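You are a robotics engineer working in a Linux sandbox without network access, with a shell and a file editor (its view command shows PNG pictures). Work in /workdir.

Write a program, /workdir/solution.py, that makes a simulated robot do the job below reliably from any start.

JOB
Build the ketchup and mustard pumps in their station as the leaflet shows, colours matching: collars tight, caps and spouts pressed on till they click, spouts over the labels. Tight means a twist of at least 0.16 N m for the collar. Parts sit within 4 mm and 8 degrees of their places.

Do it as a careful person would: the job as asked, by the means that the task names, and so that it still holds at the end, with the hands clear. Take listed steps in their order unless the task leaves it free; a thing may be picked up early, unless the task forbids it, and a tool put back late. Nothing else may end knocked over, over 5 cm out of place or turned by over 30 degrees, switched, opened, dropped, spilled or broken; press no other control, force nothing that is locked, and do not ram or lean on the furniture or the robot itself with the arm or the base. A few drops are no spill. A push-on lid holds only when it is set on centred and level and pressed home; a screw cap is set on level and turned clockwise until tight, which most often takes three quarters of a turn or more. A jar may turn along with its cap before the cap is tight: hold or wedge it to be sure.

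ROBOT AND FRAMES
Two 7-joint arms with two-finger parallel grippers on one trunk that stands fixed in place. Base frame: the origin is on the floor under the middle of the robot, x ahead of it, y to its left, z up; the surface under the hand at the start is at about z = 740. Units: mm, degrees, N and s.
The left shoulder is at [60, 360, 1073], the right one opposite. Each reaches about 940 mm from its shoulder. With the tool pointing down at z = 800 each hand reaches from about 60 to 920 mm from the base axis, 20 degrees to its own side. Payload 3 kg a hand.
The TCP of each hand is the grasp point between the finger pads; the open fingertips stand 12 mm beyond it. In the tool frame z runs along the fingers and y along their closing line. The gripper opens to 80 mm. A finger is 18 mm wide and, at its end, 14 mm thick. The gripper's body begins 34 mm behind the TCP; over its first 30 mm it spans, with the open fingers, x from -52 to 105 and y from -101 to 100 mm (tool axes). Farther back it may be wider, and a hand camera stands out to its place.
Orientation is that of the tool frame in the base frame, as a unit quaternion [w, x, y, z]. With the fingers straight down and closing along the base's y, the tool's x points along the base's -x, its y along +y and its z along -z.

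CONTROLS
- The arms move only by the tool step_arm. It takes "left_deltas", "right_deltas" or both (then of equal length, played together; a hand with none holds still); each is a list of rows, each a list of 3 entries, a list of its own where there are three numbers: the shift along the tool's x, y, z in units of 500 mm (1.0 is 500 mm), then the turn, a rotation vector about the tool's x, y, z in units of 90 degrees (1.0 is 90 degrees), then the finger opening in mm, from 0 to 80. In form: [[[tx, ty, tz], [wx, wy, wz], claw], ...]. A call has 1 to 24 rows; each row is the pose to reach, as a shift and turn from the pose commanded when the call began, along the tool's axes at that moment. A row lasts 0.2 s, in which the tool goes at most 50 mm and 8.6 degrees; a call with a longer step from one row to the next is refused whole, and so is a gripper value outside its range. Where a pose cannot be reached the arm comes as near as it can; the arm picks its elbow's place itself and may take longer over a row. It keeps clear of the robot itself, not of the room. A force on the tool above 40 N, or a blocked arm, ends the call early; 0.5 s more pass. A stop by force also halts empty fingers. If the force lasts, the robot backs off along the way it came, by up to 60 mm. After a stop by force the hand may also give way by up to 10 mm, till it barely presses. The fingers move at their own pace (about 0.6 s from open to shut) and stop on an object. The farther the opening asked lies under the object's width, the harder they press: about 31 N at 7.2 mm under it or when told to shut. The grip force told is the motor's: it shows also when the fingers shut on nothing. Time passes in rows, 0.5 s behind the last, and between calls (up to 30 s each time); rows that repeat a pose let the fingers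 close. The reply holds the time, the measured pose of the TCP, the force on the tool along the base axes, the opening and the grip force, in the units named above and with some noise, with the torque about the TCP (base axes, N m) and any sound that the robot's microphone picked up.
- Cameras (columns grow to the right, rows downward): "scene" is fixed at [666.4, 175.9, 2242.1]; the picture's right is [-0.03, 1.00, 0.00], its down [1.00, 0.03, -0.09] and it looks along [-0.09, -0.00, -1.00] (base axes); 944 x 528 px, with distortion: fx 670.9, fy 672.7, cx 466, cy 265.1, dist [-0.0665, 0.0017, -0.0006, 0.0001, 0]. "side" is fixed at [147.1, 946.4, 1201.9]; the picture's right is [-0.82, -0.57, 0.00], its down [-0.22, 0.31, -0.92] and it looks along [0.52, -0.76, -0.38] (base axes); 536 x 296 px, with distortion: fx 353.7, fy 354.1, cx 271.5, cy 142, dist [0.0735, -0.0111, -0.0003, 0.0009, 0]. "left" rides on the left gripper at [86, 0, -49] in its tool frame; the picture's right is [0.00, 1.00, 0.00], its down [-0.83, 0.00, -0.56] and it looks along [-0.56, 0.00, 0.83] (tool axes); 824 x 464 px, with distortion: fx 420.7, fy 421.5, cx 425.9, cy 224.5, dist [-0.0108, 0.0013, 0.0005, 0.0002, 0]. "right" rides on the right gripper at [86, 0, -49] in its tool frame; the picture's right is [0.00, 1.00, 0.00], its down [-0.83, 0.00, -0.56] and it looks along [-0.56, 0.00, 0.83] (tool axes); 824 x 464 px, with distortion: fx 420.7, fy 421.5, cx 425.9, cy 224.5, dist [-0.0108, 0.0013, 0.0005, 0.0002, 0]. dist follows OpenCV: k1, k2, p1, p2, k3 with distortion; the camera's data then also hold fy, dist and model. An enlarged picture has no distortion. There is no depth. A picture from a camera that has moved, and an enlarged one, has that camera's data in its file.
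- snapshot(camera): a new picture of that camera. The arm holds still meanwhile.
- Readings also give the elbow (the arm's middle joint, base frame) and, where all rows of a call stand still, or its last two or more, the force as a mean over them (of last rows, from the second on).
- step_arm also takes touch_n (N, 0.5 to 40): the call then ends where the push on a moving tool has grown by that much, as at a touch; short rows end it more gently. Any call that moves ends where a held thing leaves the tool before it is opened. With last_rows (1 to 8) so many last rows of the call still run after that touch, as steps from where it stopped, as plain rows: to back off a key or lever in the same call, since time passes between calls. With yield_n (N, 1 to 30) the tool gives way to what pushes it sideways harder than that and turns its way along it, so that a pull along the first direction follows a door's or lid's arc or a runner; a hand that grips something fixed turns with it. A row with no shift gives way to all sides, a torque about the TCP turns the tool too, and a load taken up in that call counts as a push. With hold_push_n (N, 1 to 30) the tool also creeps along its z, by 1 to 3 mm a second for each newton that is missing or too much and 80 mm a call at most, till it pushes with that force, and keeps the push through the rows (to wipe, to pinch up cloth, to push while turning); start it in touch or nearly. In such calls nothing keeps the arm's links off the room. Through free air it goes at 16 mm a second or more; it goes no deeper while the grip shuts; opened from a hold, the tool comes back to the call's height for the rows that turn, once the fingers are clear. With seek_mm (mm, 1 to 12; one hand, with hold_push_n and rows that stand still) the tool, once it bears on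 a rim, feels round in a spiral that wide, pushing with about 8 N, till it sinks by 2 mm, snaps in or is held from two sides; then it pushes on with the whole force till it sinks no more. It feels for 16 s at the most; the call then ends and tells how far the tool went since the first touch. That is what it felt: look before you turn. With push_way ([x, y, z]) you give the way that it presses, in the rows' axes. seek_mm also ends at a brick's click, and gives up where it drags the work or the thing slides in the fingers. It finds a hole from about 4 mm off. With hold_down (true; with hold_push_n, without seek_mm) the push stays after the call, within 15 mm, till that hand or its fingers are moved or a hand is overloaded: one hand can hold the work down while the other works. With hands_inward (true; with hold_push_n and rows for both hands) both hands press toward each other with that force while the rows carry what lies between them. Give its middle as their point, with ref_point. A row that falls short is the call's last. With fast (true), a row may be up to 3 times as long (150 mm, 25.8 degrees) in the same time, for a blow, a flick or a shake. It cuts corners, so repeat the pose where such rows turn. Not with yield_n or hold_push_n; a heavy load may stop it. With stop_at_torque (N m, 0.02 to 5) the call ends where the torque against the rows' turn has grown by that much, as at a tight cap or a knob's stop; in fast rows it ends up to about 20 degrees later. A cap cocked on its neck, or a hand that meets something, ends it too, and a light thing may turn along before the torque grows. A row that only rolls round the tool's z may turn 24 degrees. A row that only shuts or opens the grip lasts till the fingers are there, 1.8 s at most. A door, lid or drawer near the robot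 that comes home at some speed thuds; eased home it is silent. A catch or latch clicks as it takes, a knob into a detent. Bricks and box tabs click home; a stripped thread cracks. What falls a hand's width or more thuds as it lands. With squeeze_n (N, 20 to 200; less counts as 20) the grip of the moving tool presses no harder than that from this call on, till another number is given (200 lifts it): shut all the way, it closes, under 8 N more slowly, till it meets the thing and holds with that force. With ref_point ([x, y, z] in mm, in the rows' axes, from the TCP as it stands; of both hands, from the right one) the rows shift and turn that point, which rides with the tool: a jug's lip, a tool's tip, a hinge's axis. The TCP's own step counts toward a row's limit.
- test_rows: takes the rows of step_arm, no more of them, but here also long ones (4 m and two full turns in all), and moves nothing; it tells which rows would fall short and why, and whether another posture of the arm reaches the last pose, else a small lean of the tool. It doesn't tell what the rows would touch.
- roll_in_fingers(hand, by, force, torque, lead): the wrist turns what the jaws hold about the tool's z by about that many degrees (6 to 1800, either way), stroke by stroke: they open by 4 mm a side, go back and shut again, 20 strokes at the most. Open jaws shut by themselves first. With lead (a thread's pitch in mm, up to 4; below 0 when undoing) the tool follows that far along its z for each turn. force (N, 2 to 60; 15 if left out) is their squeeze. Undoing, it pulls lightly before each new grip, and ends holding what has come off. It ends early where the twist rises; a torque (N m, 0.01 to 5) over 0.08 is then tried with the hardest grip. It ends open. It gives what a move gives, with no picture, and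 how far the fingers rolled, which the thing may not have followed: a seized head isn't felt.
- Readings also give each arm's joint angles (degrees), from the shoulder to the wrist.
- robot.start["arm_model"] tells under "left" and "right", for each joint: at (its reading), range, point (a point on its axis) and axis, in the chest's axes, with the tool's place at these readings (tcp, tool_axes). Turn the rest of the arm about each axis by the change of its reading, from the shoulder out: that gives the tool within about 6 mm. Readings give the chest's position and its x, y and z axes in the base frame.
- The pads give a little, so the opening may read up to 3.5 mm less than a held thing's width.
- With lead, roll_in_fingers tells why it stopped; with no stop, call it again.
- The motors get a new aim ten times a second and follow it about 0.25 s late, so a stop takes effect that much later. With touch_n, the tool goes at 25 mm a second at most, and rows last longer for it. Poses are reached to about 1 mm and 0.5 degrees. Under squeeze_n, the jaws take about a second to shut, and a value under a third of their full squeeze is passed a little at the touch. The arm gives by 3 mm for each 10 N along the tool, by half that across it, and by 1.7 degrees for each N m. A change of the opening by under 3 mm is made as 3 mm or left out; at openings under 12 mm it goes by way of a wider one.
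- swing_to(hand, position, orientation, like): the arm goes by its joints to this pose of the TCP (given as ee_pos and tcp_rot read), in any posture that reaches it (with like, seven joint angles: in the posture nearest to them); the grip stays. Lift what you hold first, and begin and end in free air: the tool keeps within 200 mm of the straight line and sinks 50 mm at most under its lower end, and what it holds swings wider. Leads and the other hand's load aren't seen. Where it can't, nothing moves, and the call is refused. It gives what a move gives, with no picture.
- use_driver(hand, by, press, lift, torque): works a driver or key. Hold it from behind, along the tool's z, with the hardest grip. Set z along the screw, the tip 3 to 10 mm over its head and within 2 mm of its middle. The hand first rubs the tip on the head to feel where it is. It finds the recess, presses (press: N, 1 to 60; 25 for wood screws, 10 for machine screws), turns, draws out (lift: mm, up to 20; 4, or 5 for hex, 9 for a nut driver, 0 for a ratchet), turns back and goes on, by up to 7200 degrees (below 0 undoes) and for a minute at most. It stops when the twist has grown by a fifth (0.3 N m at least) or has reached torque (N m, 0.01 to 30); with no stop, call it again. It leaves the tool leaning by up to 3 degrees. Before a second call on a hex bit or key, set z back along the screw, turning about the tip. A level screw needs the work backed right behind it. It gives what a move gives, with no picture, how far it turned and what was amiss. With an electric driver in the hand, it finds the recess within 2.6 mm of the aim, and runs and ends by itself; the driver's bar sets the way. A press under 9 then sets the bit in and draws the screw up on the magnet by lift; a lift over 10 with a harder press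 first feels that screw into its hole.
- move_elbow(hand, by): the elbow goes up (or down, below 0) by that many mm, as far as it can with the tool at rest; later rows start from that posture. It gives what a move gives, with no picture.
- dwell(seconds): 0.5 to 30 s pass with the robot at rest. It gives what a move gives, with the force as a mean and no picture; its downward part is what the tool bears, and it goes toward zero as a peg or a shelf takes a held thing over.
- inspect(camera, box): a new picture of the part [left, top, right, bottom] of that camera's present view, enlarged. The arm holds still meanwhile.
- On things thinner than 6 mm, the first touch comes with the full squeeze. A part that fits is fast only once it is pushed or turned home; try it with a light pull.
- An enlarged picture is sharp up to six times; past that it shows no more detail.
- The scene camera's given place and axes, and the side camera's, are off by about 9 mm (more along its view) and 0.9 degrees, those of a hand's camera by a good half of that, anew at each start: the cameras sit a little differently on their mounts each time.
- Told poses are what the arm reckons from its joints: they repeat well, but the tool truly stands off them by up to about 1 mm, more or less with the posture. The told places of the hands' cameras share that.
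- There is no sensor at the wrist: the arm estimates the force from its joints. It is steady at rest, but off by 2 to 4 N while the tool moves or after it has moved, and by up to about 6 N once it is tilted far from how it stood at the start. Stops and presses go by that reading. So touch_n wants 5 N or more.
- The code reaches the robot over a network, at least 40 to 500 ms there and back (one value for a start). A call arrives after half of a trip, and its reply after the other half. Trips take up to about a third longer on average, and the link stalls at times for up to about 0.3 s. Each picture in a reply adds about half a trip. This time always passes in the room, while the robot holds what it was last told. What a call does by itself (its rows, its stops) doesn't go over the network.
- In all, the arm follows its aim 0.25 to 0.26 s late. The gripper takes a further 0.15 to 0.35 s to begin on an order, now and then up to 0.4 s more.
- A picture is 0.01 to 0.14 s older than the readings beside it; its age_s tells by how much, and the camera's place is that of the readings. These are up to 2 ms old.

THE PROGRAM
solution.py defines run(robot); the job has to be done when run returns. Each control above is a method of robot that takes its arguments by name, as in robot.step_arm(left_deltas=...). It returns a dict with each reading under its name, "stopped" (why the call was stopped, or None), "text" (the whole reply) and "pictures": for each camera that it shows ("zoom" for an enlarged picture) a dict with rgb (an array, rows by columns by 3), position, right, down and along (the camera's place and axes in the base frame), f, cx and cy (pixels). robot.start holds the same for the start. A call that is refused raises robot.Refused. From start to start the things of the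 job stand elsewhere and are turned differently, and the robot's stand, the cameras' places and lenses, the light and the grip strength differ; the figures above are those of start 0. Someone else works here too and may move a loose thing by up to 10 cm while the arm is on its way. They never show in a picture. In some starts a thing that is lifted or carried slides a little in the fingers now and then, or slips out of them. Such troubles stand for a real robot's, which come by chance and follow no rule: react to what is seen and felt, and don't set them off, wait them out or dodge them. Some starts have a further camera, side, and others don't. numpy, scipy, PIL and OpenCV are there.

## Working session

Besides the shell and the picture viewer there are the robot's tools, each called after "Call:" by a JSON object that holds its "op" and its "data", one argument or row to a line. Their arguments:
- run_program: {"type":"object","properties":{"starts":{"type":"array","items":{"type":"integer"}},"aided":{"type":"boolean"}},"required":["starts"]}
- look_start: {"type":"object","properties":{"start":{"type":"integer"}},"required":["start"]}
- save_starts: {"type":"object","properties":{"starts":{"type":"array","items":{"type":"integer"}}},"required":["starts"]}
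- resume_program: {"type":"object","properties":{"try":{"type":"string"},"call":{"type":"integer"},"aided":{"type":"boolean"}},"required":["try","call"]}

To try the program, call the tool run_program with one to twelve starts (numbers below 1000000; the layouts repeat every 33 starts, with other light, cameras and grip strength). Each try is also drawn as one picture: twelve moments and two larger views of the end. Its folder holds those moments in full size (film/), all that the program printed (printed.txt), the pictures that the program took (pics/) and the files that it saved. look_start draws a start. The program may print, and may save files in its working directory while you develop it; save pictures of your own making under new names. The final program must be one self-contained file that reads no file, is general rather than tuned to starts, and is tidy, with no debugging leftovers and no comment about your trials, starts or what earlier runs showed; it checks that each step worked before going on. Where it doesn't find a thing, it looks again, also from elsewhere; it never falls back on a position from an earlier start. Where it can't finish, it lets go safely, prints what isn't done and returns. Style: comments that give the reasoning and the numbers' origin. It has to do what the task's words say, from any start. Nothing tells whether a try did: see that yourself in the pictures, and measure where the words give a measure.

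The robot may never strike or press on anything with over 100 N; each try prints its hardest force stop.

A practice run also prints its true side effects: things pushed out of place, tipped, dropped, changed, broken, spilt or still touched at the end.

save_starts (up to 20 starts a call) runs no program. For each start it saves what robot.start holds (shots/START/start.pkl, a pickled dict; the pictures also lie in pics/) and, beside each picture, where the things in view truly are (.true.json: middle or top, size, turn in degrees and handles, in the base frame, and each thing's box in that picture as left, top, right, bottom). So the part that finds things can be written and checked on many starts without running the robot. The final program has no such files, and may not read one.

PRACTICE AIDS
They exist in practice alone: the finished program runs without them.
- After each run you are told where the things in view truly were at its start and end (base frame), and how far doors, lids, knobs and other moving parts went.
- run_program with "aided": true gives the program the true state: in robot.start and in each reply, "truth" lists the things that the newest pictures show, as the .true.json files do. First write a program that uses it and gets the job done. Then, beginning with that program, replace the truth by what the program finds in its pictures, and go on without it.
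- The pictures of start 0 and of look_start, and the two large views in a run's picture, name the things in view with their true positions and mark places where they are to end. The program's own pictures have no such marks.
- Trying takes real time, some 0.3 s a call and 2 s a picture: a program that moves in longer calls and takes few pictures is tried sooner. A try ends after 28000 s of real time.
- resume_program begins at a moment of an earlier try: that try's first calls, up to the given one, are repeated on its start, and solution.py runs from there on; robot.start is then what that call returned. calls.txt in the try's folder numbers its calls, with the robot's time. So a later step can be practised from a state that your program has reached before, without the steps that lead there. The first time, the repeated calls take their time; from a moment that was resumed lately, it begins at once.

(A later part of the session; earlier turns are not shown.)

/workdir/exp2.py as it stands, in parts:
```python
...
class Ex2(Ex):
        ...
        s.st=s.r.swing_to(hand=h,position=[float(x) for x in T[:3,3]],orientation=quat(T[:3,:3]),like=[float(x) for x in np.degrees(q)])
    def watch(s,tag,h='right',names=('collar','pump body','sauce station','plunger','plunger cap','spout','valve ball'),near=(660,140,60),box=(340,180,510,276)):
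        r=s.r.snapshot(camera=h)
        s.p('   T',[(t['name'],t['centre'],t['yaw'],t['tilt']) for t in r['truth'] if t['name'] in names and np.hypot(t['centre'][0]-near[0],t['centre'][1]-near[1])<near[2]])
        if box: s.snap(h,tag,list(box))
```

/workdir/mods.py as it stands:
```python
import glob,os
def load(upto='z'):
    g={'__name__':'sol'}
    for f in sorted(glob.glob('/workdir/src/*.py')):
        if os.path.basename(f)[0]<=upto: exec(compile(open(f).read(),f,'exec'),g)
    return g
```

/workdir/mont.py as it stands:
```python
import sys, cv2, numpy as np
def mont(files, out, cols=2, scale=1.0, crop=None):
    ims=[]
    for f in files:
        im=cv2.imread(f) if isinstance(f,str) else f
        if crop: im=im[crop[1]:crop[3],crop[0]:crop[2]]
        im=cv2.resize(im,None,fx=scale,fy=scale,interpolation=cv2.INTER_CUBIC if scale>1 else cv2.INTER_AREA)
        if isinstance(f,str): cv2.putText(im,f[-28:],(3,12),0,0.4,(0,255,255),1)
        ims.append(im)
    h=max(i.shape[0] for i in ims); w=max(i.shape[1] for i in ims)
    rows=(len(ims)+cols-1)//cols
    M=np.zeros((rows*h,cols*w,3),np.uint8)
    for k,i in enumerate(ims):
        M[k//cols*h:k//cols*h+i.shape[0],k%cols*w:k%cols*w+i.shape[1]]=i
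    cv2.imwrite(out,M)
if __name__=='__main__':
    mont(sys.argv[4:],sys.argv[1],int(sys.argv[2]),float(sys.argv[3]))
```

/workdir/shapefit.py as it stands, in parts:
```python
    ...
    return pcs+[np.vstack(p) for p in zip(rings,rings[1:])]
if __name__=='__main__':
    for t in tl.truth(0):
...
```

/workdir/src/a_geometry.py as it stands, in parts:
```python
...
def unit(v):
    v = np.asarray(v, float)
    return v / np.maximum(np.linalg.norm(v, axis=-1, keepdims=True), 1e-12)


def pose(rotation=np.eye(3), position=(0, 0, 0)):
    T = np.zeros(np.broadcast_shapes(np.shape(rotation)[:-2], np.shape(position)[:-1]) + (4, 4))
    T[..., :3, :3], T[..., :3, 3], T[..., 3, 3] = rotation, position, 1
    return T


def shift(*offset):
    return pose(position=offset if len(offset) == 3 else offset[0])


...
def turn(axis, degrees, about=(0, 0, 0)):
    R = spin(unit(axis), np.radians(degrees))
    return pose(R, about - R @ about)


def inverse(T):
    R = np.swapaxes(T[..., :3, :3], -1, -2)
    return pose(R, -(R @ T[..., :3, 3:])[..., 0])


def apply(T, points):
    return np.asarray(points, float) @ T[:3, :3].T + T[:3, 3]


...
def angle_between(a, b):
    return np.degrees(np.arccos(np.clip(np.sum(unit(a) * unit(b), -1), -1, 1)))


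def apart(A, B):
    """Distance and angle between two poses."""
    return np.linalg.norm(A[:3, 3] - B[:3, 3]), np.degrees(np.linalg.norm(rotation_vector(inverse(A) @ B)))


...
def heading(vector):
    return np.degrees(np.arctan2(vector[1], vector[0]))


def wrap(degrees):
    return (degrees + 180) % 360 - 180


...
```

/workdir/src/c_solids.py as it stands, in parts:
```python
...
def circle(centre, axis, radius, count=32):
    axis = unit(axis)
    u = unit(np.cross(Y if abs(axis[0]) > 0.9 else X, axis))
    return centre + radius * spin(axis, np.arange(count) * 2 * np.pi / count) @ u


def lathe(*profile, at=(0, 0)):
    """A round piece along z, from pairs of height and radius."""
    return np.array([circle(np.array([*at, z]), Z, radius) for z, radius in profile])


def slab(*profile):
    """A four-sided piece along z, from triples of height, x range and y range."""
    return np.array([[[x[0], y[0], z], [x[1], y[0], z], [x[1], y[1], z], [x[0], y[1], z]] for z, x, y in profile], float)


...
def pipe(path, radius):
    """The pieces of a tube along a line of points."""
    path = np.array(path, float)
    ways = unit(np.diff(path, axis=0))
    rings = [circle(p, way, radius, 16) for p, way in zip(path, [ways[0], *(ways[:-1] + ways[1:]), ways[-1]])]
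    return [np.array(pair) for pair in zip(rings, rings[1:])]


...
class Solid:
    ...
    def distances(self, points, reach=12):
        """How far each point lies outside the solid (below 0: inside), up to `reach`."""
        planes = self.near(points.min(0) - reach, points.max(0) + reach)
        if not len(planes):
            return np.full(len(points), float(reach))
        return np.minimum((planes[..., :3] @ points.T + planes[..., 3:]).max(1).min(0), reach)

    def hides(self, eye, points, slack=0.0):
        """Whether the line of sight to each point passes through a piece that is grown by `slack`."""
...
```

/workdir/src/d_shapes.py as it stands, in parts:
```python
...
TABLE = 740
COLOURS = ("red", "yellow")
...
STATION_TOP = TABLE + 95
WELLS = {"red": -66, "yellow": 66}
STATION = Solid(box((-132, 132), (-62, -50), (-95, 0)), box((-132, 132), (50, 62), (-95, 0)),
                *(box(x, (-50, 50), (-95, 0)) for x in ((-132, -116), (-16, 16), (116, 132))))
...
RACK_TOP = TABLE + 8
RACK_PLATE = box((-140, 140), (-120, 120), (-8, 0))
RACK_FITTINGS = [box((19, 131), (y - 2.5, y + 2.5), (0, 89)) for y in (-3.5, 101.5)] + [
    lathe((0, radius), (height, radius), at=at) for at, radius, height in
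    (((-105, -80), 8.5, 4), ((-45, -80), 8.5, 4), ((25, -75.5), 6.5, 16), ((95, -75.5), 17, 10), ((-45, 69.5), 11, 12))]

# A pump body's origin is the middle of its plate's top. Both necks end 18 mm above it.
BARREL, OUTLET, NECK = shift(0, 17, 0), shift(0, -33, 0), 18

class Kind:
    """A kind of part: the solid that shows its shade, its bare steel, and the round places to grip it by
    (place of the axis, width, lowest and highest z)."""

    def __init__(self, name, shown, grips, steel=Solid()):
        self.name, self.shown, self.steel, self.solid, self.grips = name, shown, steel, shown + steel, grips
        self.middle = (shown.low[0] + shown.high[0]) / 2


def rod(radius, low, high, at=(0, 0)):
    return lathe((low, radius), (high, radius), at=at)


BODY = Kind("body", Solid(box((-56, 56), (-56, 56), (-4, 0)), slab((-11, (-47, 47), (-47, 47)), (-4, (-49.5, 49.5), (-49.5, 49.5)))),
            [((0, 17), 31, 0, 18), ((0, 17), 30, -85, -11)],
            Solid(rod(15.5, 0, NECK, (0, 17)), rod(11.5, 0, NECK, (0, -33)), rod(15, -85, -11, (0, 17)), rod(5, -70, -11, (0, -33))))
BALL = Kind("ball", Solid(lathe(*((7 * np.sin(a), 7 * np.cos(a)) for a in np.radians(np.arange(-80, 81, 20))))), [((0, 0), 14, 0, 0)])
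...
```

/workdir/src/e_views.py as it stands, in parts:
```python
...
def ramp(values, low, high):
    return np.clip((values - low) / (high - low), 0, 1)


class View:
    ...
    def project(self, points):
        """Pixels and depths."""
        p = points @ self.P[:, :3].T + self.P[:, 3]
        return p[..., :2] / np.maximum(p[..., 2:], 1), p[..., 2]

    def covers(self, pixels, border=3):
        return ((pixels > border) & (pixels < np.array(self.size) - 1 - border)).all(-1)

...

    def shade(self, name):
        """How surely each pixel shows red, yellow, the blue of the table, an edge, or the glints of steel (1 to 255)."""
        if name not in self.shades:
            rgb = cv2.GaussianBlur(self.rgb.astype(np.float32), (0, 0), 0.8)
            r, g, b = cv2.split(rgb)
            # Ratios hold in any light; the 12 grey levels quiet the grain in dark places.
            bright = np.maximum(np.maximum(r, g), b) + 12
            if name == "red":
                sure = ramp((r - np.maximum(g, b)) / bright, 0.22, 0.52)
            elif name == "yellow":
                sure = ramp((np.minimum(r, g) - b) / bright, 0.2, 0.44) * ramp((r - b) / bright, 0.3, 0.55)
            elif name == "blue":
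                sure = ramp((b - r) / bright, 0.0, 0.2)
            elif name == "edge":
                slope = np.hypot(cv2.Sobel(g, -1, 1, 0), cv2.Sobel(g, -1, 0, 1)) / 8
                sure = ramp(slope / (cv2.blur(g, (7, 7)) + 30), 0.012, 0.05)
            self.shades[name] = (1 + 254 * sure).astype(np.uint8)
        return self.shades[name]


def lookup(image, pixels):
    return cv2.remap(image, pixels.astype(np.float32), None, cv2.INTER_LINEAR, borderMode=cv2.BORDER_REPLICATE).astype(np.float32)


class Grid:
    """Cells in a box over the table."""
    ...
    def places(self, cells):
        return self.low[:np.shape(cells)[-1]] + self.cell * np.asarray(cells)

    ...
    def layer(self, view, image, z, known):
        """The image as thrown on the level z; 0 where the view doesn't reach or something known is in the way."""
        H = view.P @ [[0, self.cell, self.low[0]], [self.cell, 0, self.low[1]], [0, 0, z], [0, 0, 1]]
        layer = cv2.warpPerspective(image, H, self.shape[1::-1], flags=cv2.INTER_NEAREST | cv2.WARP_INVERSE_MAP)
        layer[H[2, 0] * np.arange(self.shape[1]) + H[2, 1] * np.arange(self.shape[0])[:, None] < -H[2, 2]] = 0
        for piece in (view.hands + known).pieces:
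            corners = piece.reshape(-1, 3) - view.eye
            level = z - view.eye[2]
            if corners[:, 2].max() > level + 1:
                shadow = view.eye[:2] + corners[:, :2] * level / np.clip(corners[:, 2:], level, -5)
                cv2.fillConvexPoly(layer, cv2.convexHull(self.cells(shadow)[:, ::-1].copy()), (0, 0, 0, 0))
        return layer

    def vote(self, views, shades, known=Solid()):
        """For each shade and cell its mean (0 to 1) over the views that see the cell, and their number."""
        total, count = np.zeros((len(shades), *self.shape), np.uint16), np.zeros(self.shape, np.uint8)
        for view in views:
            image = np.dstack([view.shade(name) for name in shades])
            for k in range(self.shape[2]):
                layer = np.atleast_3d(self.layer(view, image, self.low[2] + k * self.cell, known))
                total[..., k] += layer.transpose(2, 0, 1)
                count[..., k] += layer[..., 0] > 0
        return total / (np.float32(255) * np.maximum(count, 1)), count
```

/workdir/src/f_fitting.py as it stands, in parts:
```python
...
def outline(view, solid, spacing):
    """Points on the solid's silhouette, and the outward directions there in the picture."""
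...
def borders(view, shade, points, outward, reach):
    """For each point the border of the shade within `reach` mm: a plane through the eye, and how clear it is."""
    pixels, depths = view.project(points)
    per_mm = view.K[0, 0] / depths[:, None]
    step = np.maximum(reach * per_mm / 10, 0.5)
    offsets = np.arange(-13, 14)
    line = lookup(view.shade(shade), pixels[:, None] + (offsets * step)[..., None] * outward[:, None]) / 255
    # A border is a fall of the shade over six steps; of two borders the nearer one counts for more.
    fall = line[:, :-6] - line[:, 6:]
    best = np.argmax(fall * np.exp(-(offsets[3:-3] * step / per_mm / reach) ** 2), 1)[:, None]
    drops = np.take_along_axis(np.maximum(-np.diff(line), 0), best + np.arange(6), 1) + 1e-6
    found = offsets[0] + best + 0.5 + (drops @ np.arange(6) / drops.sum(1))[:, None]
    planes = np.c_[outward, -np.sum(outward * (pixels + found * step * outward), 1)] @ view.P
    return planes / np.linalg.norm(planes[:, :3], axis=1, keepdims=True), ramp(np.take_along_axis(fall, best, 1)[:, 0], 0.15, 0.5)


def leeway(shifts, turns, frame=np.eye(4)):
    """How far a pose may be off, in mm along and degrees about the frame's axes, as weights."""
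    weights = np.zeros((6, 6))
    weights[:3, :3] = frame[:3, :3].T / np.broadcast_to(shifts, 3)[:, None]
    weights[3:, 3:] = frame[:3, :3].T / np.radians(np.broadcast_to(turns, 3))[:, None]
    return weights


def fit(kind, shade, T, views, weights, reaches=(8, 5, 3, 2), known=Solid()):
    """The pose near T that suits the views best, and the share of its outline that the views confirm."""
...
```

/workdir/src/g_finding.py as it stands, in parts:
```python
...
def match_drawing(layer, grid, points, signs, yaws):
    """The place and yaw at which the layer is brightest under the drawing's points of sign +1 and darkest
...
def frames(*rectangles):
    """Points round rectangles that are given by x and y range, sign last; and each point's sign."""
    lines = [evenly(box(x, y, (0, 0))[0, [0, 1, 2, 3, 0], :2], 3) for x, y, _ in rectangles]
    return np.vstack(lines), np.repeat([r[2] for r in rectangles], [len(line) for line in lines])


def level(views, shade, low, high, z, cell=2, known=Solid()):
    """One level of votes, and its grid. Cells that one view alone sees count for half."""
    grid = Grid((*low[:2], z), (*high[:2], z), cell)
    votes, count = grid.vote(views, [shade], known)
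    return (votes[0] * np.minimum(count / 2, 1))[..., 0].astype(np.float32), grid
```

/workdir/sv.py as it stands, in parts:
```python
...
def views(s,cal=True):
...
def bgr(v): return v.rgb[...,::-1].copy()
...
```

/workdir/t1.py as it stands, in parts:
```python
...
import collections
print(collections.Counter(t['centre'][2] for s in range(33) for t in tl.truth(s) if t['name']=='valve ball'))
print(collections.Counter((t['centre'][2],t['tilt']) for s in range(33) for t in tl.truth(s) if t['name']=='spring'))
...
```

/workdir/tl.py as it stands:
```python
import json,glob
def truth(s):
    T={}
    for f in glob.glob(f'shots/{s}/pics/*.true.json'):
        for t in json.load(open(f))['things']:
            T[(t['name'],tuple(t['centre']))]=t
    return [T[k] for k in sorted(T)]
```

View /workdir/tmp/m.png

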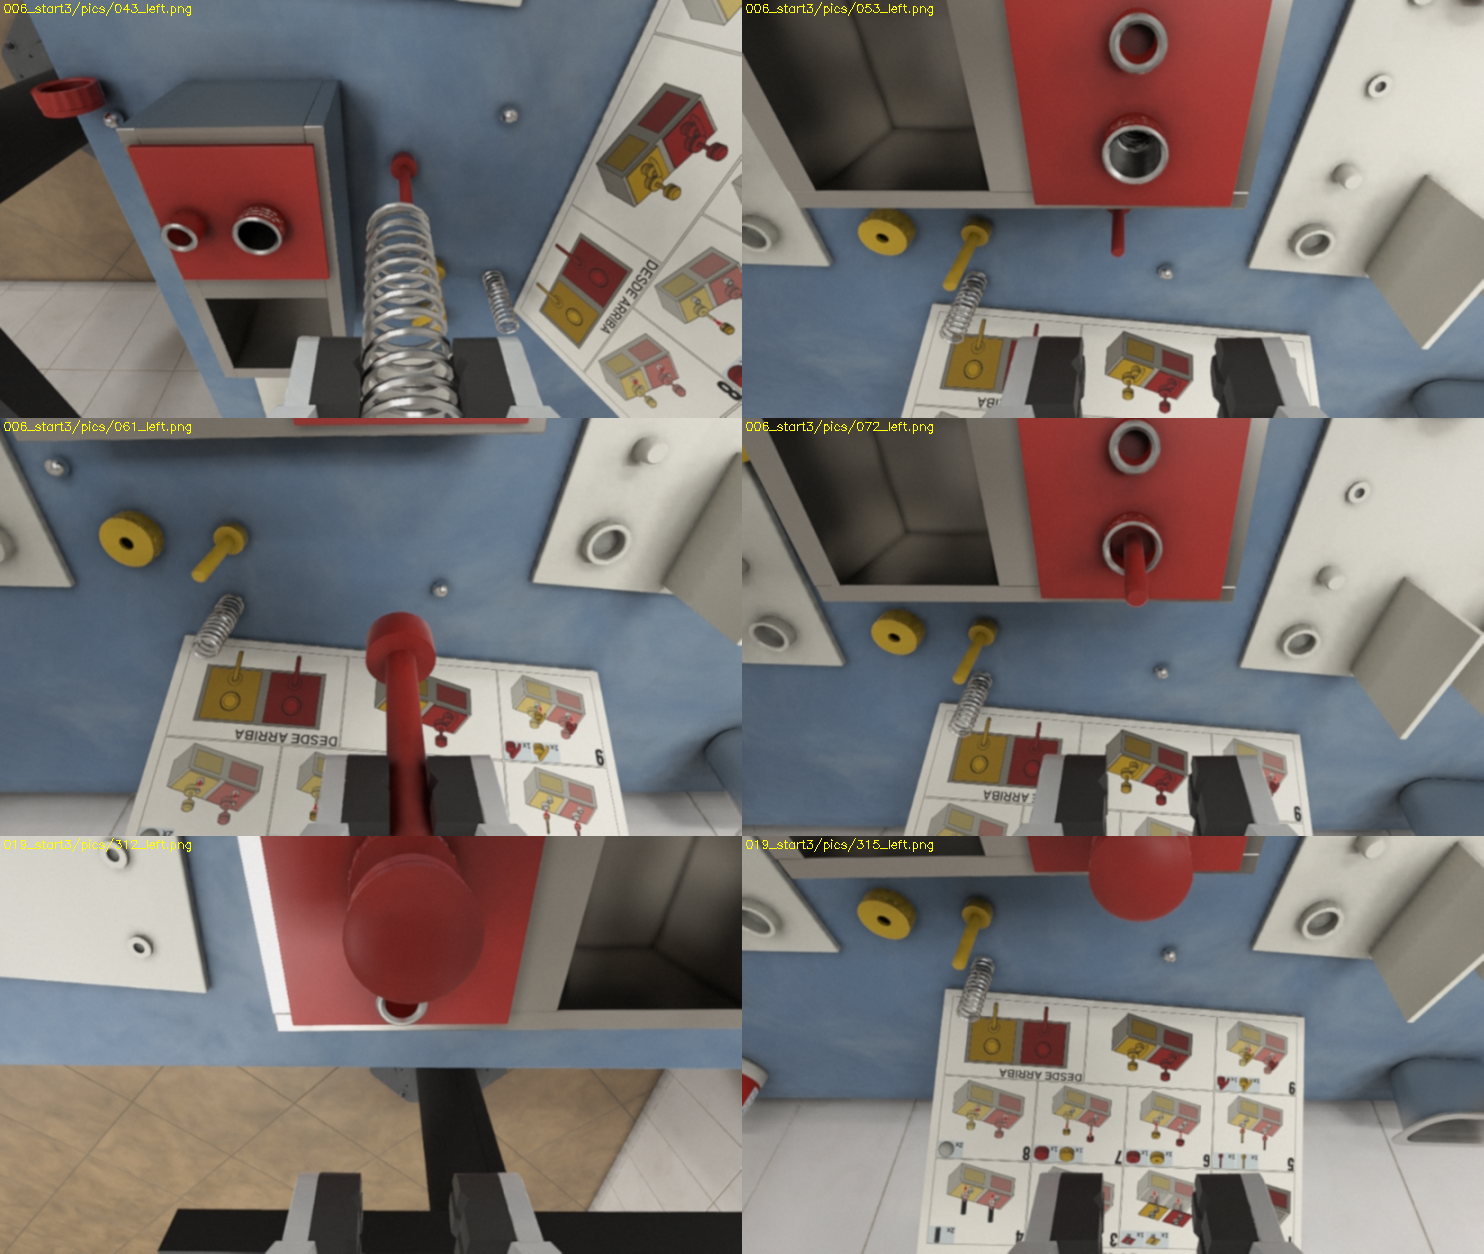

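```bash
cd /workdir; python - <<'E'
p='src/e_views.py'; s=open(p).read()
a=s.index("    def shade(self, name):"); b=s.index("def lookup(")
s=s[:a]+'''    def shade(self, name, place):
        """How surely each pixel shows red, yellow, the table's blue, an edge, or steel near that place (1 to 255)."""
        per_mm = np.clip(round(2 * self.K[0, 0] / np.linalg.norm(place - self.eye)) / 2, 1, 6) if name == "steel" else 0
        if (name, per_mm) not in self.shades:
            r, g, b = cv2.split(cv2.GaussianBlur(self.rgb.astype(np.float32), (0, 0), 0.8))
            # Ratios hold in any light; the 12 grey levels quiet the grain in dark places.
            bright = np.maximum(np.maximum(r, g), b) + 12
            if name == "red":
                sure = ramp((r - np.maximum(g, b)) / bright, 0.22, 0.52)
            elif name == "yellow":
                sure = ramp((np.minimum(r, g) - b) / bright, 0.2, 0.44) * ramp((r - b) / bright, 0.3, 0.55)
            elif name == "blue":
                sure = ramp((b - r) / bright, 0.0, 0.2)
            elif name == "edge":
                slope = np.hypot(cv2.Sobel(g, -1, 1, 0), cv2.Sobel(g, -1, 0, 1)) / 8
                sure = ramp(slope / (cv2.blur(g, (7, 7)) + 30), 0.012, 0.05)
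            else:
                # Steel is a patch of fine glints, above the grain. Closing fills the gaps between a
                # spring's coils; opening then wipes out the thin lines that other things' edges leave.
                fine = np.abs(r - cv2.GaussianBlur(r, (0, 0), max(1.2, 0.6 * per_mm))) / (cv2.blur(r, (9, 9)) + 30)
                sure = ramp(fine - 3 * np.median(fine), 0.005, 0.025)
                for operation, mm in (cv2.MORPH_CLOSE, 5), (cv2.MORPH_OPEN, 7):
                    sure = cv2.morphologyEx(sure, operation, cv2.getStructuringElement(cv2.MORPH_ELLIPSE, (int(mm * per_mm) | 1,) * 2))
            self.shades[name, per_mm] = (1 + 254 * sure).astype(np.uint8)
        return self.shades[name, per_mm]


'''+s[b:]
a=s.index("    def vote(")
s=s[:a]+'''    def vote(self, views, shade, known=Solid()):
        """The shade's mean (0 to 1) in each cell over the views that see it; half of that if one view alone does."""
        total, count = np.zeros(self.shape, np.uint16), np.zeros(self.shape, np.uint8)
        for view in views:
            below = view.eye + view.pose[:3, 2] * (view.eye[2] - TABLE) / max(-view.pose[2, 2], 0.5)
            for k in range(self.shape[2]):
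                layer = self.layer(view, view.shade(shade, below), self.low[2] + k * self.cell, known)
                total[..., k] += layer
                count[..., k] += layer > 0
        return total / (np.float32(255) * np.maximum(count, 2))
'''
s=s.replace("(0, 0, 0, 0))","0)")
open(p,'w').write(s)
p='src/f_fitting.py'; s=open(p).read()
s=s.replace("view.shade(shade),","view.shade(shade, points[0]),")
s+='''

def marks_seen(kind, shade, T, views, known):
    """From 1 if the part's bare marks show as gaps in its shade, to -1 if the shade covers them."""
    marks, shown, values = apply(T, kind.marks), kind.shown.at(T), [np.zeros(1)]
    for view in views:
        pixels = view.project(marks)[0]
        beyond = marks + 150 * unit(marks - view.eye)
        telling = view.covers(pixels) & shown.hides(view.eye, beyond, -1) & ~(shown + view.hands + known).hides(view.eye, marks)
        values.append(1 - lookup(view.shade(shade, marks[0]), pixels[None])[0, telling] / 127)
    return np.concatenate(values).mean()


def roundness(views, centres, known):
    """How sharp a border runs round the outline of a ball at each of these places, which lie close together.

    A polished ball has no shade of its own. Soft shadows change as much just outside the outline as across it.
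    """
    scores, middle = [np.zeros(len(centres))], centres.mean(0)
    for view in views:
        ring = circle(np.zeros(3), middle - view.eye, 1)
        rim = middle + 7 * ring
        clear = view.covers(view.project(rim)[0], 12) & ~view.hands.hides(view.eye, rim, 2) & ~known.hides(view.eye, rim, -1)
        if clear.sum() > 20:
            step = max(0.6, np.linalg.norm(middle - view.eye) / view.K[0, 0])
            inner, outer, far = (lookup(view.rgb, view.project(centres[:, None] + (7 + k * step) * ring[clear])[0]) for k in (-1, 1, 3))
            contrast = np.abs(inner - outer).sum(-1) - np.abs(outer - far).sum(-1)
            scores.append(np.clip(contrast / (outer.sum(-1) + 60) / 0.12, -0.3, 1).mean(1))
    return np.sum(scores, 0) / max(len(scores) - 1, 2)


def fit_ball(centre, views, known, reach):
    """The best place for a ball on the same level, and its roundness."""
    for span in reach, reach / 6:
        centres = centre + np.mgrid[-1:1:17j, -1:1:17j, 0:1].reshape(3, -1).T * span
        scores = roundness(views, centres, known)
        centre = centres[np.argmax(scores)]
    return shift(centre), scores.max()
'''
open(p,'w').write(s)
p='src/d_shapes.py'; s=open(p).read()
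a=s.index("class Kind:"); b=s.index("def rod(")
s=s[:a]+'''class Kind:
    """A kind of part.

    shown: the solid that shows its shade; steel: the bare steel on a coloured part.
    grips: the round places to grip it by, as place of the axis, width, lowest and highest z.
    spins: the turns about z that change its outline; alike: poses with nearly the same outline, and
    marks: points on necks and holes that tell these apart.
    """

    def __init__(self, name, shown, grips, steel=Solid(), spins=(0,), alike=(), marks=np.zeros((1, 3))):
        self.name, self.shown, self.steel, self.solid, self.grips = name, shown, steel, shown + steel, grips
        self.spins, self.alike, self.marks = spins, alike, marks
        self.middle = (shown.low[0] + shown.high[0]) / 2


'''+s[b:]
a=s.index("BODY = Kind")
s=s[:a]+'''def mouth(radius, z, at=(0, 0)):
    return circle(np.array([*at, z]), Z, radius, 6)


BODY = Kind("body",
            Solid(box((-56, 56), (-56, 56), (-4, 0)), slab((-11, (-47, 47), (-47, 47)), (-4, (-49.5, 49.5), (-49.5, 49.5)))),
            [((0, 17), 31, 0, 18), ((0, 17), 30, -85, -11)],
            Solid(rod(15.5, 0, NECK, (0, 17)), rod(11.5, 0, NECK, (0, -33)), rod(15, -85, -11, (0, 17)), rod(5, -70, -11, (0, -33))),
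            spins=(0, 22, 45, 67),
            alike=[turn(Z, spin) @ turn(X, flip, (0, 0, -2)) for spin in (0, 90, 180, 270) for flip in (0, 180)][1:],
            marks=np.vstack([mouth(12, NECK, (0, 17)), mouth(9.5, NECK, (0, -33)), mouth(8, -50, (0, 17)), mouth(8, -80, (0, 17))]))
BALL = Kind("ball", Solid(lathe(*((7 * np.sin(a), 7 * np.cos(a)) for a in np.radians(np.arange(-80, 81, 20))))), [((0, 0), 14, 0, 0)])
SPRING = Kind("spring", Solid(rod(10.75, -35, 35)), [((0, 0), 21.5, -33, 33)])
PLUNGER = Kind("plunger", Solid(rod(5, 13.5, 75), rod(11.75, 0, 13.5)), [((0, 0), 10, 14, 74), ((0, 0), 23.5, 1, 13)])
COLLAR = Kind("collar", Solid(rod(21, 0, 18)), [((0, 0), 42, 0, 18)], alike=[turn(X, 180, (0, 0, 9))], marks=mouth(2, 18.3))
CAP = Kind("cap", Solid(lathe((0, 18), (18.5, 18), (20.3, 13), (21.5, 7), (22, 1))), [((0, 0), 36, 0, 18)],
           alike=[turn(X, 180, (0, 0, 10))], marks=mouth(2, -0.3))
SPOUT = Kind("spout",
             Solid(lathe((0, 15), (19.5, 15), (25.5, 8.5)),
                   *pipe([(0, 0, 25), (0, 0, 38), (0, -2.5, 43), (0, -8, 45.3), (0, -53, 43.3), (0, -58.5, 40), (0, -62.4, 31)], 5)),
             [((0, 0), 30, 0, 19.5)], spins=range(0, 360, 30))

# The leaflet's stand, from the middle of its foot: a tent whose front leans back by 27 degrees.
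LEAFLET = Solid(slab((0, (-98, 98), (-212, 212)), (285, (45, 60), (-212, 212))))
'''
open(p,'w').write(s)
p='src/g_finding.py'; s=open(p).read()
a=s.index("def level(")
s=s[:a]+'''def level(views, shade, low, high, z, cell=2, known=Solid()):
    """One level of votes, and its grid."""
    grid = Grid((*low[:2], z), (*high[:2], z), cell)
    return grid.vote(views, shade, known)[..., 0], grid


def find_station(views, low, high, known=Solid()):
    """The station by the edges of its rim, turned so that the labels fit; None if it doesn't show."""
    drawing = frames(((-132, 132), (-62, 62), 1), ((-116, -16), (-50, 50), 1), ((16, 116), (-50, 50), 1),
                     ((-126, 126), (-56, 56), -1), ((-7, 7), (-50, 50), -1), ((-140, 140), (-70, 70), -1))
    T, contrast = match_drawing(*level(views, "edge", low, high, STATION_TOP, 1.5, known), *drawing, range(0, 180, 3))

    def labels_seen(T):
        seen = 0
        for colour, x in WELLS.items():
            points = apply(T, np.mgrid[x - 35:x + 35:8j, -62:-61, -55:-30:4j].reshape(3, -1).T)
            for view in views:
                pixels = view.project(points)[0]
                if apply(inverse(T), view.eye)[1] < -62:
                    seen += np.sum(lookup(view.shade(colour, points[0]), pixels[None])[0] * view.covers(pixels))
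        return seen

    return max(T, T @ turn(Z, 180), key=labels_seen) if contrast > 0.3 else None


def find_furniture(views, low, high):
    """The table's extent, and the solid of the racks and the leaflet: all stand out against the table's blue."""
    blue, grid = level(views, "blue", low, high, TABLE)
    labels = cv2.connectedComponents(cv2.morphologyEx((blue > 0.5).astype(np.uint8), cv2.MORPH_OPEN, np.ones((3, 3))))[1]
    top = grid.places(np.argwhere(np.isin(labels, np.flatnonzero(np.bincount(labels.flat) > 2000)[1:])))
    low, high = np.percentile(top, [0.2, 99.8], axis=0)

    def footprint(z, length, width, y):
        blue, grid = level(views, "blue", (low[0], y[0]), (high[0], y[1]), z)
        drawing = frames(*(((-length / 2 - d, length / 2 + d), (-width / 2 - d, width / 2 + d), np.sign(d)) for d in (-40, -8, -2, 2, 8)))
        return match_drawing(blue, grid, *drawing, range(-45, 45, 3))[0]

    rack = [RACK_PLATE, *RACK_FITTINGS]
    furniture = LEAFLET.at(footprint(TABLE, 192, 420, (low[1], high[1])))
    for side, y in (1, (0, high[1])), (-1, (low[1], 50)):
        furniture += Solid(*(piece * [1, side, 1] for piece in rack)).at(footprint(RACK_TOP, 280, 240, y))
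    return low, high, furniture


def guesses(kind, votes, grid, count):
    """Different poses in which the kind fills voted cells and has empty ones round it, the best first."""
    skin = kind.shown.skin(8 if kind is BODY else 4)
    around = (skin[:, None] + 7 * np.vstack([np.eye(3), -np.eye(3)])).reshape(-1, 3)
    rng = np.random.default_rng(0)
    inside, outside = rng.choice(skin, 60) * 0.9 + 0.1 * kind.middle, rng.choice(around[kind.shown.distances(around) > 5], 60)
    # Directions spread evenly over the sphere by the golden angle; most parts stand upright.
    ups = 200 if kind is BODY else 60
    tilts = [np.eye(4)] + [turn(Z, 137.5 * k) @ turn(Y, np.degrees(np.arccos(1 - (2 * k + 1) / ups))) for k in range(ups)]
    turns = [tilt @ turn(Z, spin) @ shift(-kind.middle) for tilt in tilts for spin in kind.spins]
    margin = 90 // grid.cell
    padded = np.pad(votes, margin)
    strides = np.array(padded.strides) // padded.itemsize
    cells = np.argwhere(votes > 0.6)
    crowding = gaussian_filter(votes * (votes > 0.6), (25 if kind is BODY else 4) / grid.cell, mode="constant")[tuple(cells.T)]
    cells = cells[np.argsort(-crowding)[:500 if kind is BODY else 2500]]
    starts, scores = (cells + margin) @ strides, []
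    for R in turns:
        filled, spilled = (padded.ravel()[starts + (np.round(apply(R, p) / grid.cell).astype(int) @ strides)[:, None]].mean(0)
                           for p in (inside, outside))
        scores.append(np.where(filled > 0.5, filled - 0.6 * spilled, 0))
    scores, ups, chosen = np.array(scores), np.array(turns)[:, :3, 2], []
    while len(chosen) < count and scores.any():
        r, c = np.unravel_index(np.argmax(scores), scores.shape)
        chosen.append(shift(grid.places(cells[c])) @ turns[r])
        close = np.linalg.norm(cells - cells[c], axis=1) * grid.cell < 20
        scores[:, close] *= np.where(angle_between(ups, ups[r]) < 40, 0, 0.85)[:, None]
    return chosen


def settle(kind, shade, T, views, known):
    """Fits the kind from a rough pose and from those that look alike; gives the best pose and its share."""
    free = leeway(30, 40)
    T, share = fit(kind, shade, T, views, free, (20, 14, 8, 5, 3, 2) if kind is BODY else (10, 8, 5, 3, 2), known)
    if share < 0.3 or not kind.alike:
        return T, share
    rivals = [(T, share)] + [fit(kind, shade, T @ other, views, free, (5, 3, 2), known) for other in kind.alike]
    return max(rivals, key=lambda rival: rival[1] + 0.3 * marks_seen(kind, shade, rival[0], views, known))


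def find_parts(wanted, shade, views, grid, known):
    """Poses for the wanted kinds of one shade, as far as they show: triples of kind, pose and share."""
    votes, found, taken = grid.vote(views, shade, known), [], known
    cells = np.argwhere(votes > 0.3)
    votes[tuple(cells[distances_in_lots(known, grid.places(cells)) < 2].T)] = 0
    trials = [(kind, *settle(kind, shade, T, views, known)) for kind in dict.fromkeys(wanted) for T in guesses(kind, votes, grid, 6)]
    wanted = list(wanted)
    for kind, T, share in sorted(trials, key=lambda trial: -trial[2]):
        if kind in wanted and share > 0.4 and taken.distances(apply(T, kind.shown.skin(6))).min() > -4:
            wanted.remove(kind)
            found.append((kind, T, share))
            taken += kind.solid.at(T)
    return found


def distances_in_lots(solid, points):
    return np.concatenate([np.zeros(0)] + [solid.distances(points[k:k + 2000]) for k in range(0, len(points), 2000)])


def find_balls(count, views, low, high, known):
    """Poses and roundness of balls that rest on the table, a rack, the station or a pump's plate."""
    trials = []
    for floor in TABLE, RACK_TOP, STATION_TOP, STATION_TOP + 5:
        edges, grid = level(views, "edge", low, high, floor + 7, 2, known)
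        blobs = cv2.GaussianBlur(edges, (0, 0), 2) - cv2.GaussianBlur(edges, (0, 0), 6)
        peaks = grid.places(np.argwhere((blobs == cv2.dilate(blobs, np.ones((5, 5)))) & (blobs > 0.08)))
        for x, y in peaks:
            centre = np.array([x, y, floor + 7])
            above, below = known.distances(np.array([centre, centre - 9 * Z]))
            if above > 4 and below < 0:
                trials.append(fit_ball(centre, views, known, 5))
    found = []
    for T, score in sorted(trials, key=lambda trial: -trial[1]):
        if len(found) < count and score > 0.1 and known.distances(T[None, :3, 3])[0] > 5:
            found.append((BALL, T, score))
            known += BALL.solid.at(T)
    return found
'''
open(p,'w').write(s)
E
cat > t_find.py <<'E'
from sv import *
NAMES={'body':'pump body','ball':'valve ball','cap':'plunger cap'}
CEN={'body':(0,0,-33.5),'ball':(0,0,0),'spring':(0,0,0),'plunger':(0,0,37.5),'collar':(0,0,9),'cap':(0,0,11),'spout':(0,-25.5,25.5)}
def rep(s,kind,T,share):
    c=apply(T,CEN[kind.name]); C=[t for t in tl.truth(s) if t['name']==NAMES.get(kind.name,kind.name)]
    t=min(C,key=lambda t:np.linalg.norm(t['centre']-c)); e=c-t['centre']; tilt=angle_between(T[:3,2],Z); dt=tilt-t['tilt']
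    if kind is SPRING: dt=min(dt,180-tilt-t['tilt'],key=abs)
    dy=wrap(heading(T[:,0])-t['yaw']) if kind in(BODY,SPOUT) else 0
    if np.linalg.norm(e)>40 and kind is SPOUT: return f'{kind.name} {share:.2f} ?'
    bad=np.linalg.norm(e)>2.5 or abs(dt)>4 or abs(dy)>4
    return f'{kind.name} {share:.2f} '+(f'!!{e} dt{dt:.0f} dy{dy:.0f} at {c}' if bad else f'{np.linalg.norm(e):.1f}')
if __name__=='__main__':
  for s in map(int,sys.argv[1:]):
    V=views(s); t=time.time(); out=[]
    lo,hi,F=find_furniture(V,(350,-850),(1250,900)); S=find_station(V,lo,hi)
    tr=[x for x in tl.truth(s) if x['name']=='sauce station'][0]
    out.append(f"table {lo} {hi} station {S[:2,3]-tr['centre'][:2]} {wrap(heading(S[:,0])-tr['yaw']):.1f} t{time.time()-t:.0f}")
    known=F+STATION.at(S)+Solid(box((0,2000),(-2000,2000),(700,TABLE)))
    g=Grid((lo[0]-20,lo[1],742),(1000,hi[1],880),4); fl=[]
    for wanted,shades in(([BODY],COLOURS),([SPOUT,PLUNGER,COLLAR,CAP],COLOURS),([SPRING]*2,['steel'])):
        for c in shades:
            f=find_parts(wanted,c,V,g,known); fl+=f; out+=[rep(s,*x) for x in f]+[f'MISSING {c} {len(wanted)-len(f)}']*(len(f)<len(wanted))
            for k,T,_ in f: known+=k.solid.at(T)
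        out.append(f't{time.time()-t:.0f}')
    f=find_balls(6,V,lo,hi,known); out+=[rep(s,*x) for x in f]; out.append(f't{time.time()-t:.0f}')
    print(s,' | '.join(out))
E
python t_find.py 4 9
```

```text
4 table [ 444. -654.] [1132.  652.] station [-0.2 -0.7] 0.2 t2 | body 0.75 1.3 | body 0.86 1.6 | t7 | collar 0.86 !![ 1.  -1.4  0.4] dt4 dy0 at [658.  191.6 757.4] | spout 0.80 2.1 | plunger 0.73 0.9 | cap 0.64 !![0.6 0.3 3.5] dt10 dy0 at [732.6  51.3 754.5] | collar 0.77 !![ 0.1 -0.8 -0.3] dt7 dy0 at [ 497.1 -110.8  748.7] | cap 0.76 !![ 0.  -0.6  0.8] dt7 dy0 at [ 471.  -283.6  751.8] | spout 0.75 ? | MISSING yellow 1 | t13 | spring 0.61 !![ 0.1 -2.9 -2.2] dt1 dy0 at [791.1 437.1 772.8] | spring 0.49 0.6 | t15 | ball 0.53 0.1 | ball 0.49 !![ 321.  -545.4    0. ] dt0 dy0 at [1110.  -631.4  747. ] | ball 0.48 !![ 275.8 -545.1    0. ] dt0 dy0 at [1064.8 -631.1  747. ] | ball 0.47 0.9 | ball 0.47 !![ 299.4 -503.9    0. ] dt0 dy0 at [1088.4 -589.9  747. ] | ball 0.45 0.6 | t22
9 table [ 442. -558.] [1140.  810.] station [-0.2 -1.7] 0.4 t2 | body 0.91 2.4 | body 0.66 !![-0.3 -3.  -0.6] dt-0 dy-1 at [ 900.7 -320.   776.4] | t7 | collar 0.83 !![ 0.3 -1.8 -0.1] dt171 dy0 at [554.3 399.2 756.9] | spout 0.70 2.1 | cap 0.70 !![ 0.  -0.9  1.4] dt10 dy0 at [499.  195.1 752.4] | plunger 0.46 !![ 487.9 -348.8   74.4] dt99 dy0 at [ 993.9 -385.8  851.4] | cap 0.71 !![ 181.6 -271.2    8.6] dt3 dy0 at [ 676.6 -182.2  759.6] | spout 0.67 ? | plunger 0.66 0.2 | MISSING yellow 1 | t14 | spring 0.60 1.1 | spring 0.59 0.8 | t16 | ball 0.51 1.8 | ball 0.50 !![ 310. -268.    0.] dt0 dy0 at [ 870. -320.  747.] | ball 0.48 !![285.7  10.5   8. ] dt0 dy0 at [769.7 340.5 755. ] | ball 0.47 !![ 505.1 -461.1    0. ] dt0 dy0 at [1065.1 -513.1  747. ] | ball 0.45 !![ 338.7 -249.7    0. ] dt0 dy0 at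 [ 898.7 -301.7  747. ] | ball 0.45 !![ 487.8 -454.1    0. ] dt0 dy0 at [1047.8 -506.1  747. ] | t25
```

```bash
cd /workdir; cat >> sv.py <<'E'
def overlay(v,kind,T,shade=None,size=110,zoom=2,known=Solid()):
    pts,_=outline(v,kind.shown.at(T),1.5); c=v.project(apply(T,kind.shown.skin(5).mean(0)))[0]
    ext=max(np.ptp(v.project(pts)[0],axis=0).max()*1.25,40) if len(pts) else 60; k=size*zoom/ext
    M=np.array([[k,0,size*zoom/2-k*c[0]],[0,k,size*zoom/2-k*c[1]]])
    src=bgr(v) if shade is None else cv2.cvtColor(v.shade(shade,T[:3,3]),cv2.COLOR_GRAY2BGR)
    im=cv2.warpAffine(src,M,(size*zoom,)*2,flags=cv2.INTER_CUBIC)
    if len(pts):
        hid=known.hides(v.eye,pts,-0.5)|v.hands.hides(v.eye,pts,1.5)
        for p,h in zip(v.project(pts)[0]@M[:,:2].T+M[:,2],hid): cv2.circle(im,(int(p[0]*8),int(p[1]*8)),6,(255,0,255) if h else (0,255,0),-1,cv2.LINE_AA,3)
    return im
def seeing(V,c,b=20): return sorted([v for v in V if v.covers(v.project(c)[0],b) and not v.hands.hides(v.eye,c[None],5)[0]],key=lambda v:v.project(c)[1])
E
cat > t1.py <<'E'
from sv import *
ims=[]
V=views(4)
for kind,sh,c in((COLLAR,'yellow',(497,-110,740)),(CAP,'yellow',(471,-283,740)),(PLUNGER,'yellow',(486,-172,740)),(COLLAR,'red',(657,193,748))):
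    T,s=fit(kind,sh,shift(*c),V,leeway((5,5,.1),.1)); print(T[:3,3],s); W=seeing(V,T[:3,3])
    row=[overlay(v,kind,T,m) for v in W[:4] for m in(None,sh)]; ims+=row+[row[0]*0]*(8-len(row))
mont(ims,'tmp/m.png',8,0.9)
E
python t1.py
```

```text
[ 498.7 -110.4  740. ] 0.4738604511634006
[ 471.5 -283.6  739.9] 0.5955830381153275
[ 486.6 -172.2  740. ] 0.5236745570427187
[658.8 191.9 747.9] 0.5423266733443869
```

View /workdir/tmp/m.png

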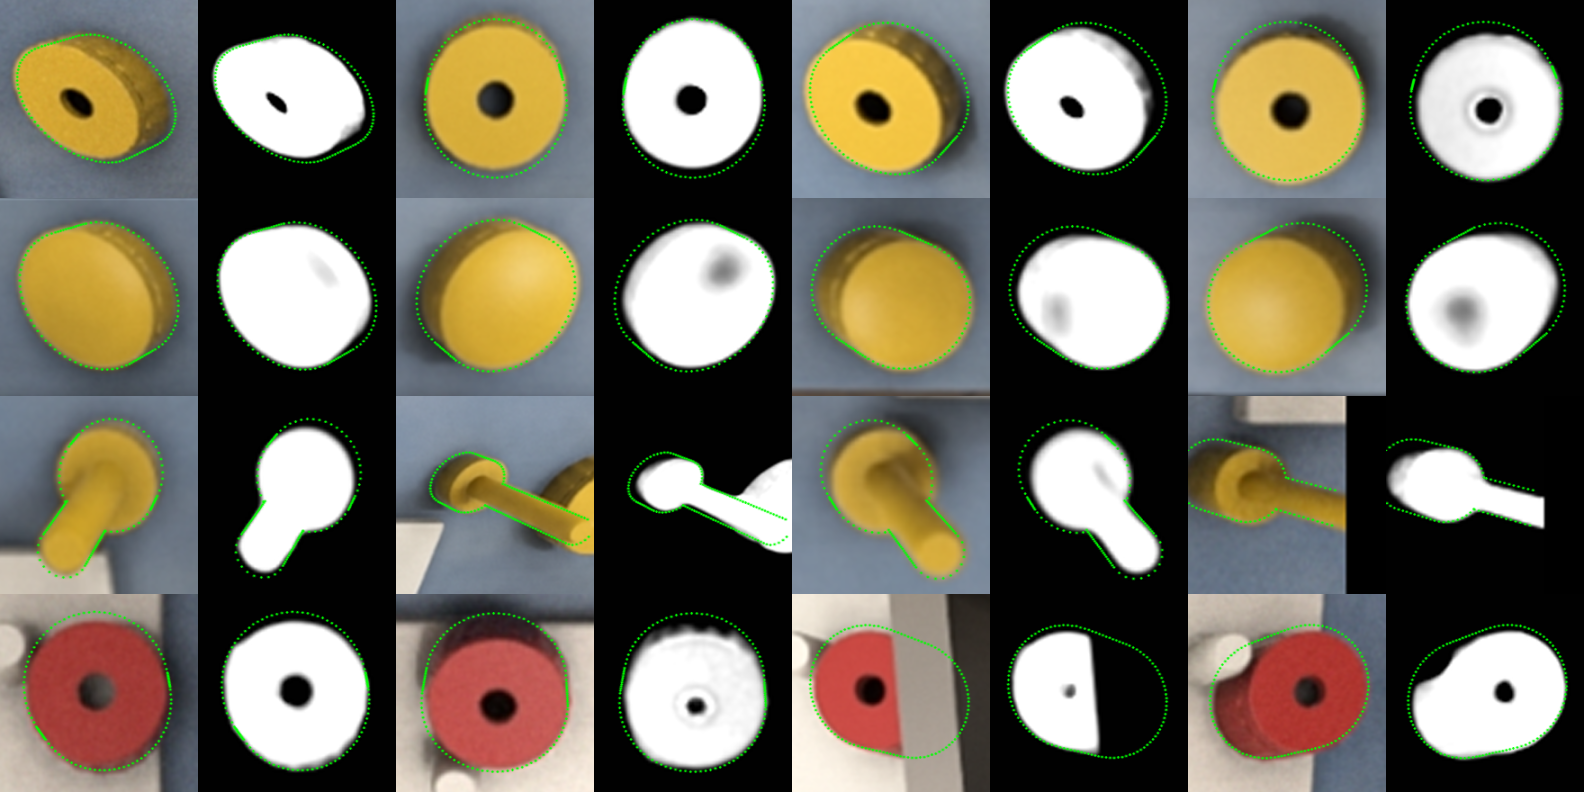

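```bash
cd /workdir; python - <<'E'
p='src/e_views.py'; s=open(p).read()
s=s.replace("sure = ramp((r - np.maximum(g, b)) / bright, 0.22, 0.52)","sure = ramp((r - np.maximum(g, b) - 0.9 * np.maximum(g - b, 0)) / bright, 0.04, 0.38)")
s=s.replace("sure = ramp((np.minimum(r, g) - b) / bright, 0.2, 0.44) * ramp((r - b) / bright, 0.3, 0.55)","sure = ramp((np.minimum(r, g) - b - 0.9 * np.maximum(r - g, 0)) / bright, 0.05, 0.27)")
open(p,'w').write(s)
E
cat >> t1.py <<'E'
for s,k,sh in((9,1,'yellow'),(8,13,'yellow'),(7,14,'red'),(5,2,'yellow')):
    v=views(s)[k]; ims=ims if s!=9 else []; ims+=[bgr(v),cv2.cvtColor(v.shade(sh,v.eye+1),cv2.COLOR_GRAY2BGR)]
mont(ims,'tmp/m2.png',4,0.48); mont([cv2.imread('tmp/m.png'),cv2.imread('tmp/m2.png')],'tmp/m.png',1)
E
python t1.py
```

```text
[ 497.  -110.9  740. ] 0.8078970091830597
[ 470.9 -283.3  740.1] 0.8690060091057615
[ 486.2 -172.1  740. ] 0.7382233987875007
[657.9 191.6 748. ] 0.7935609971314458
```

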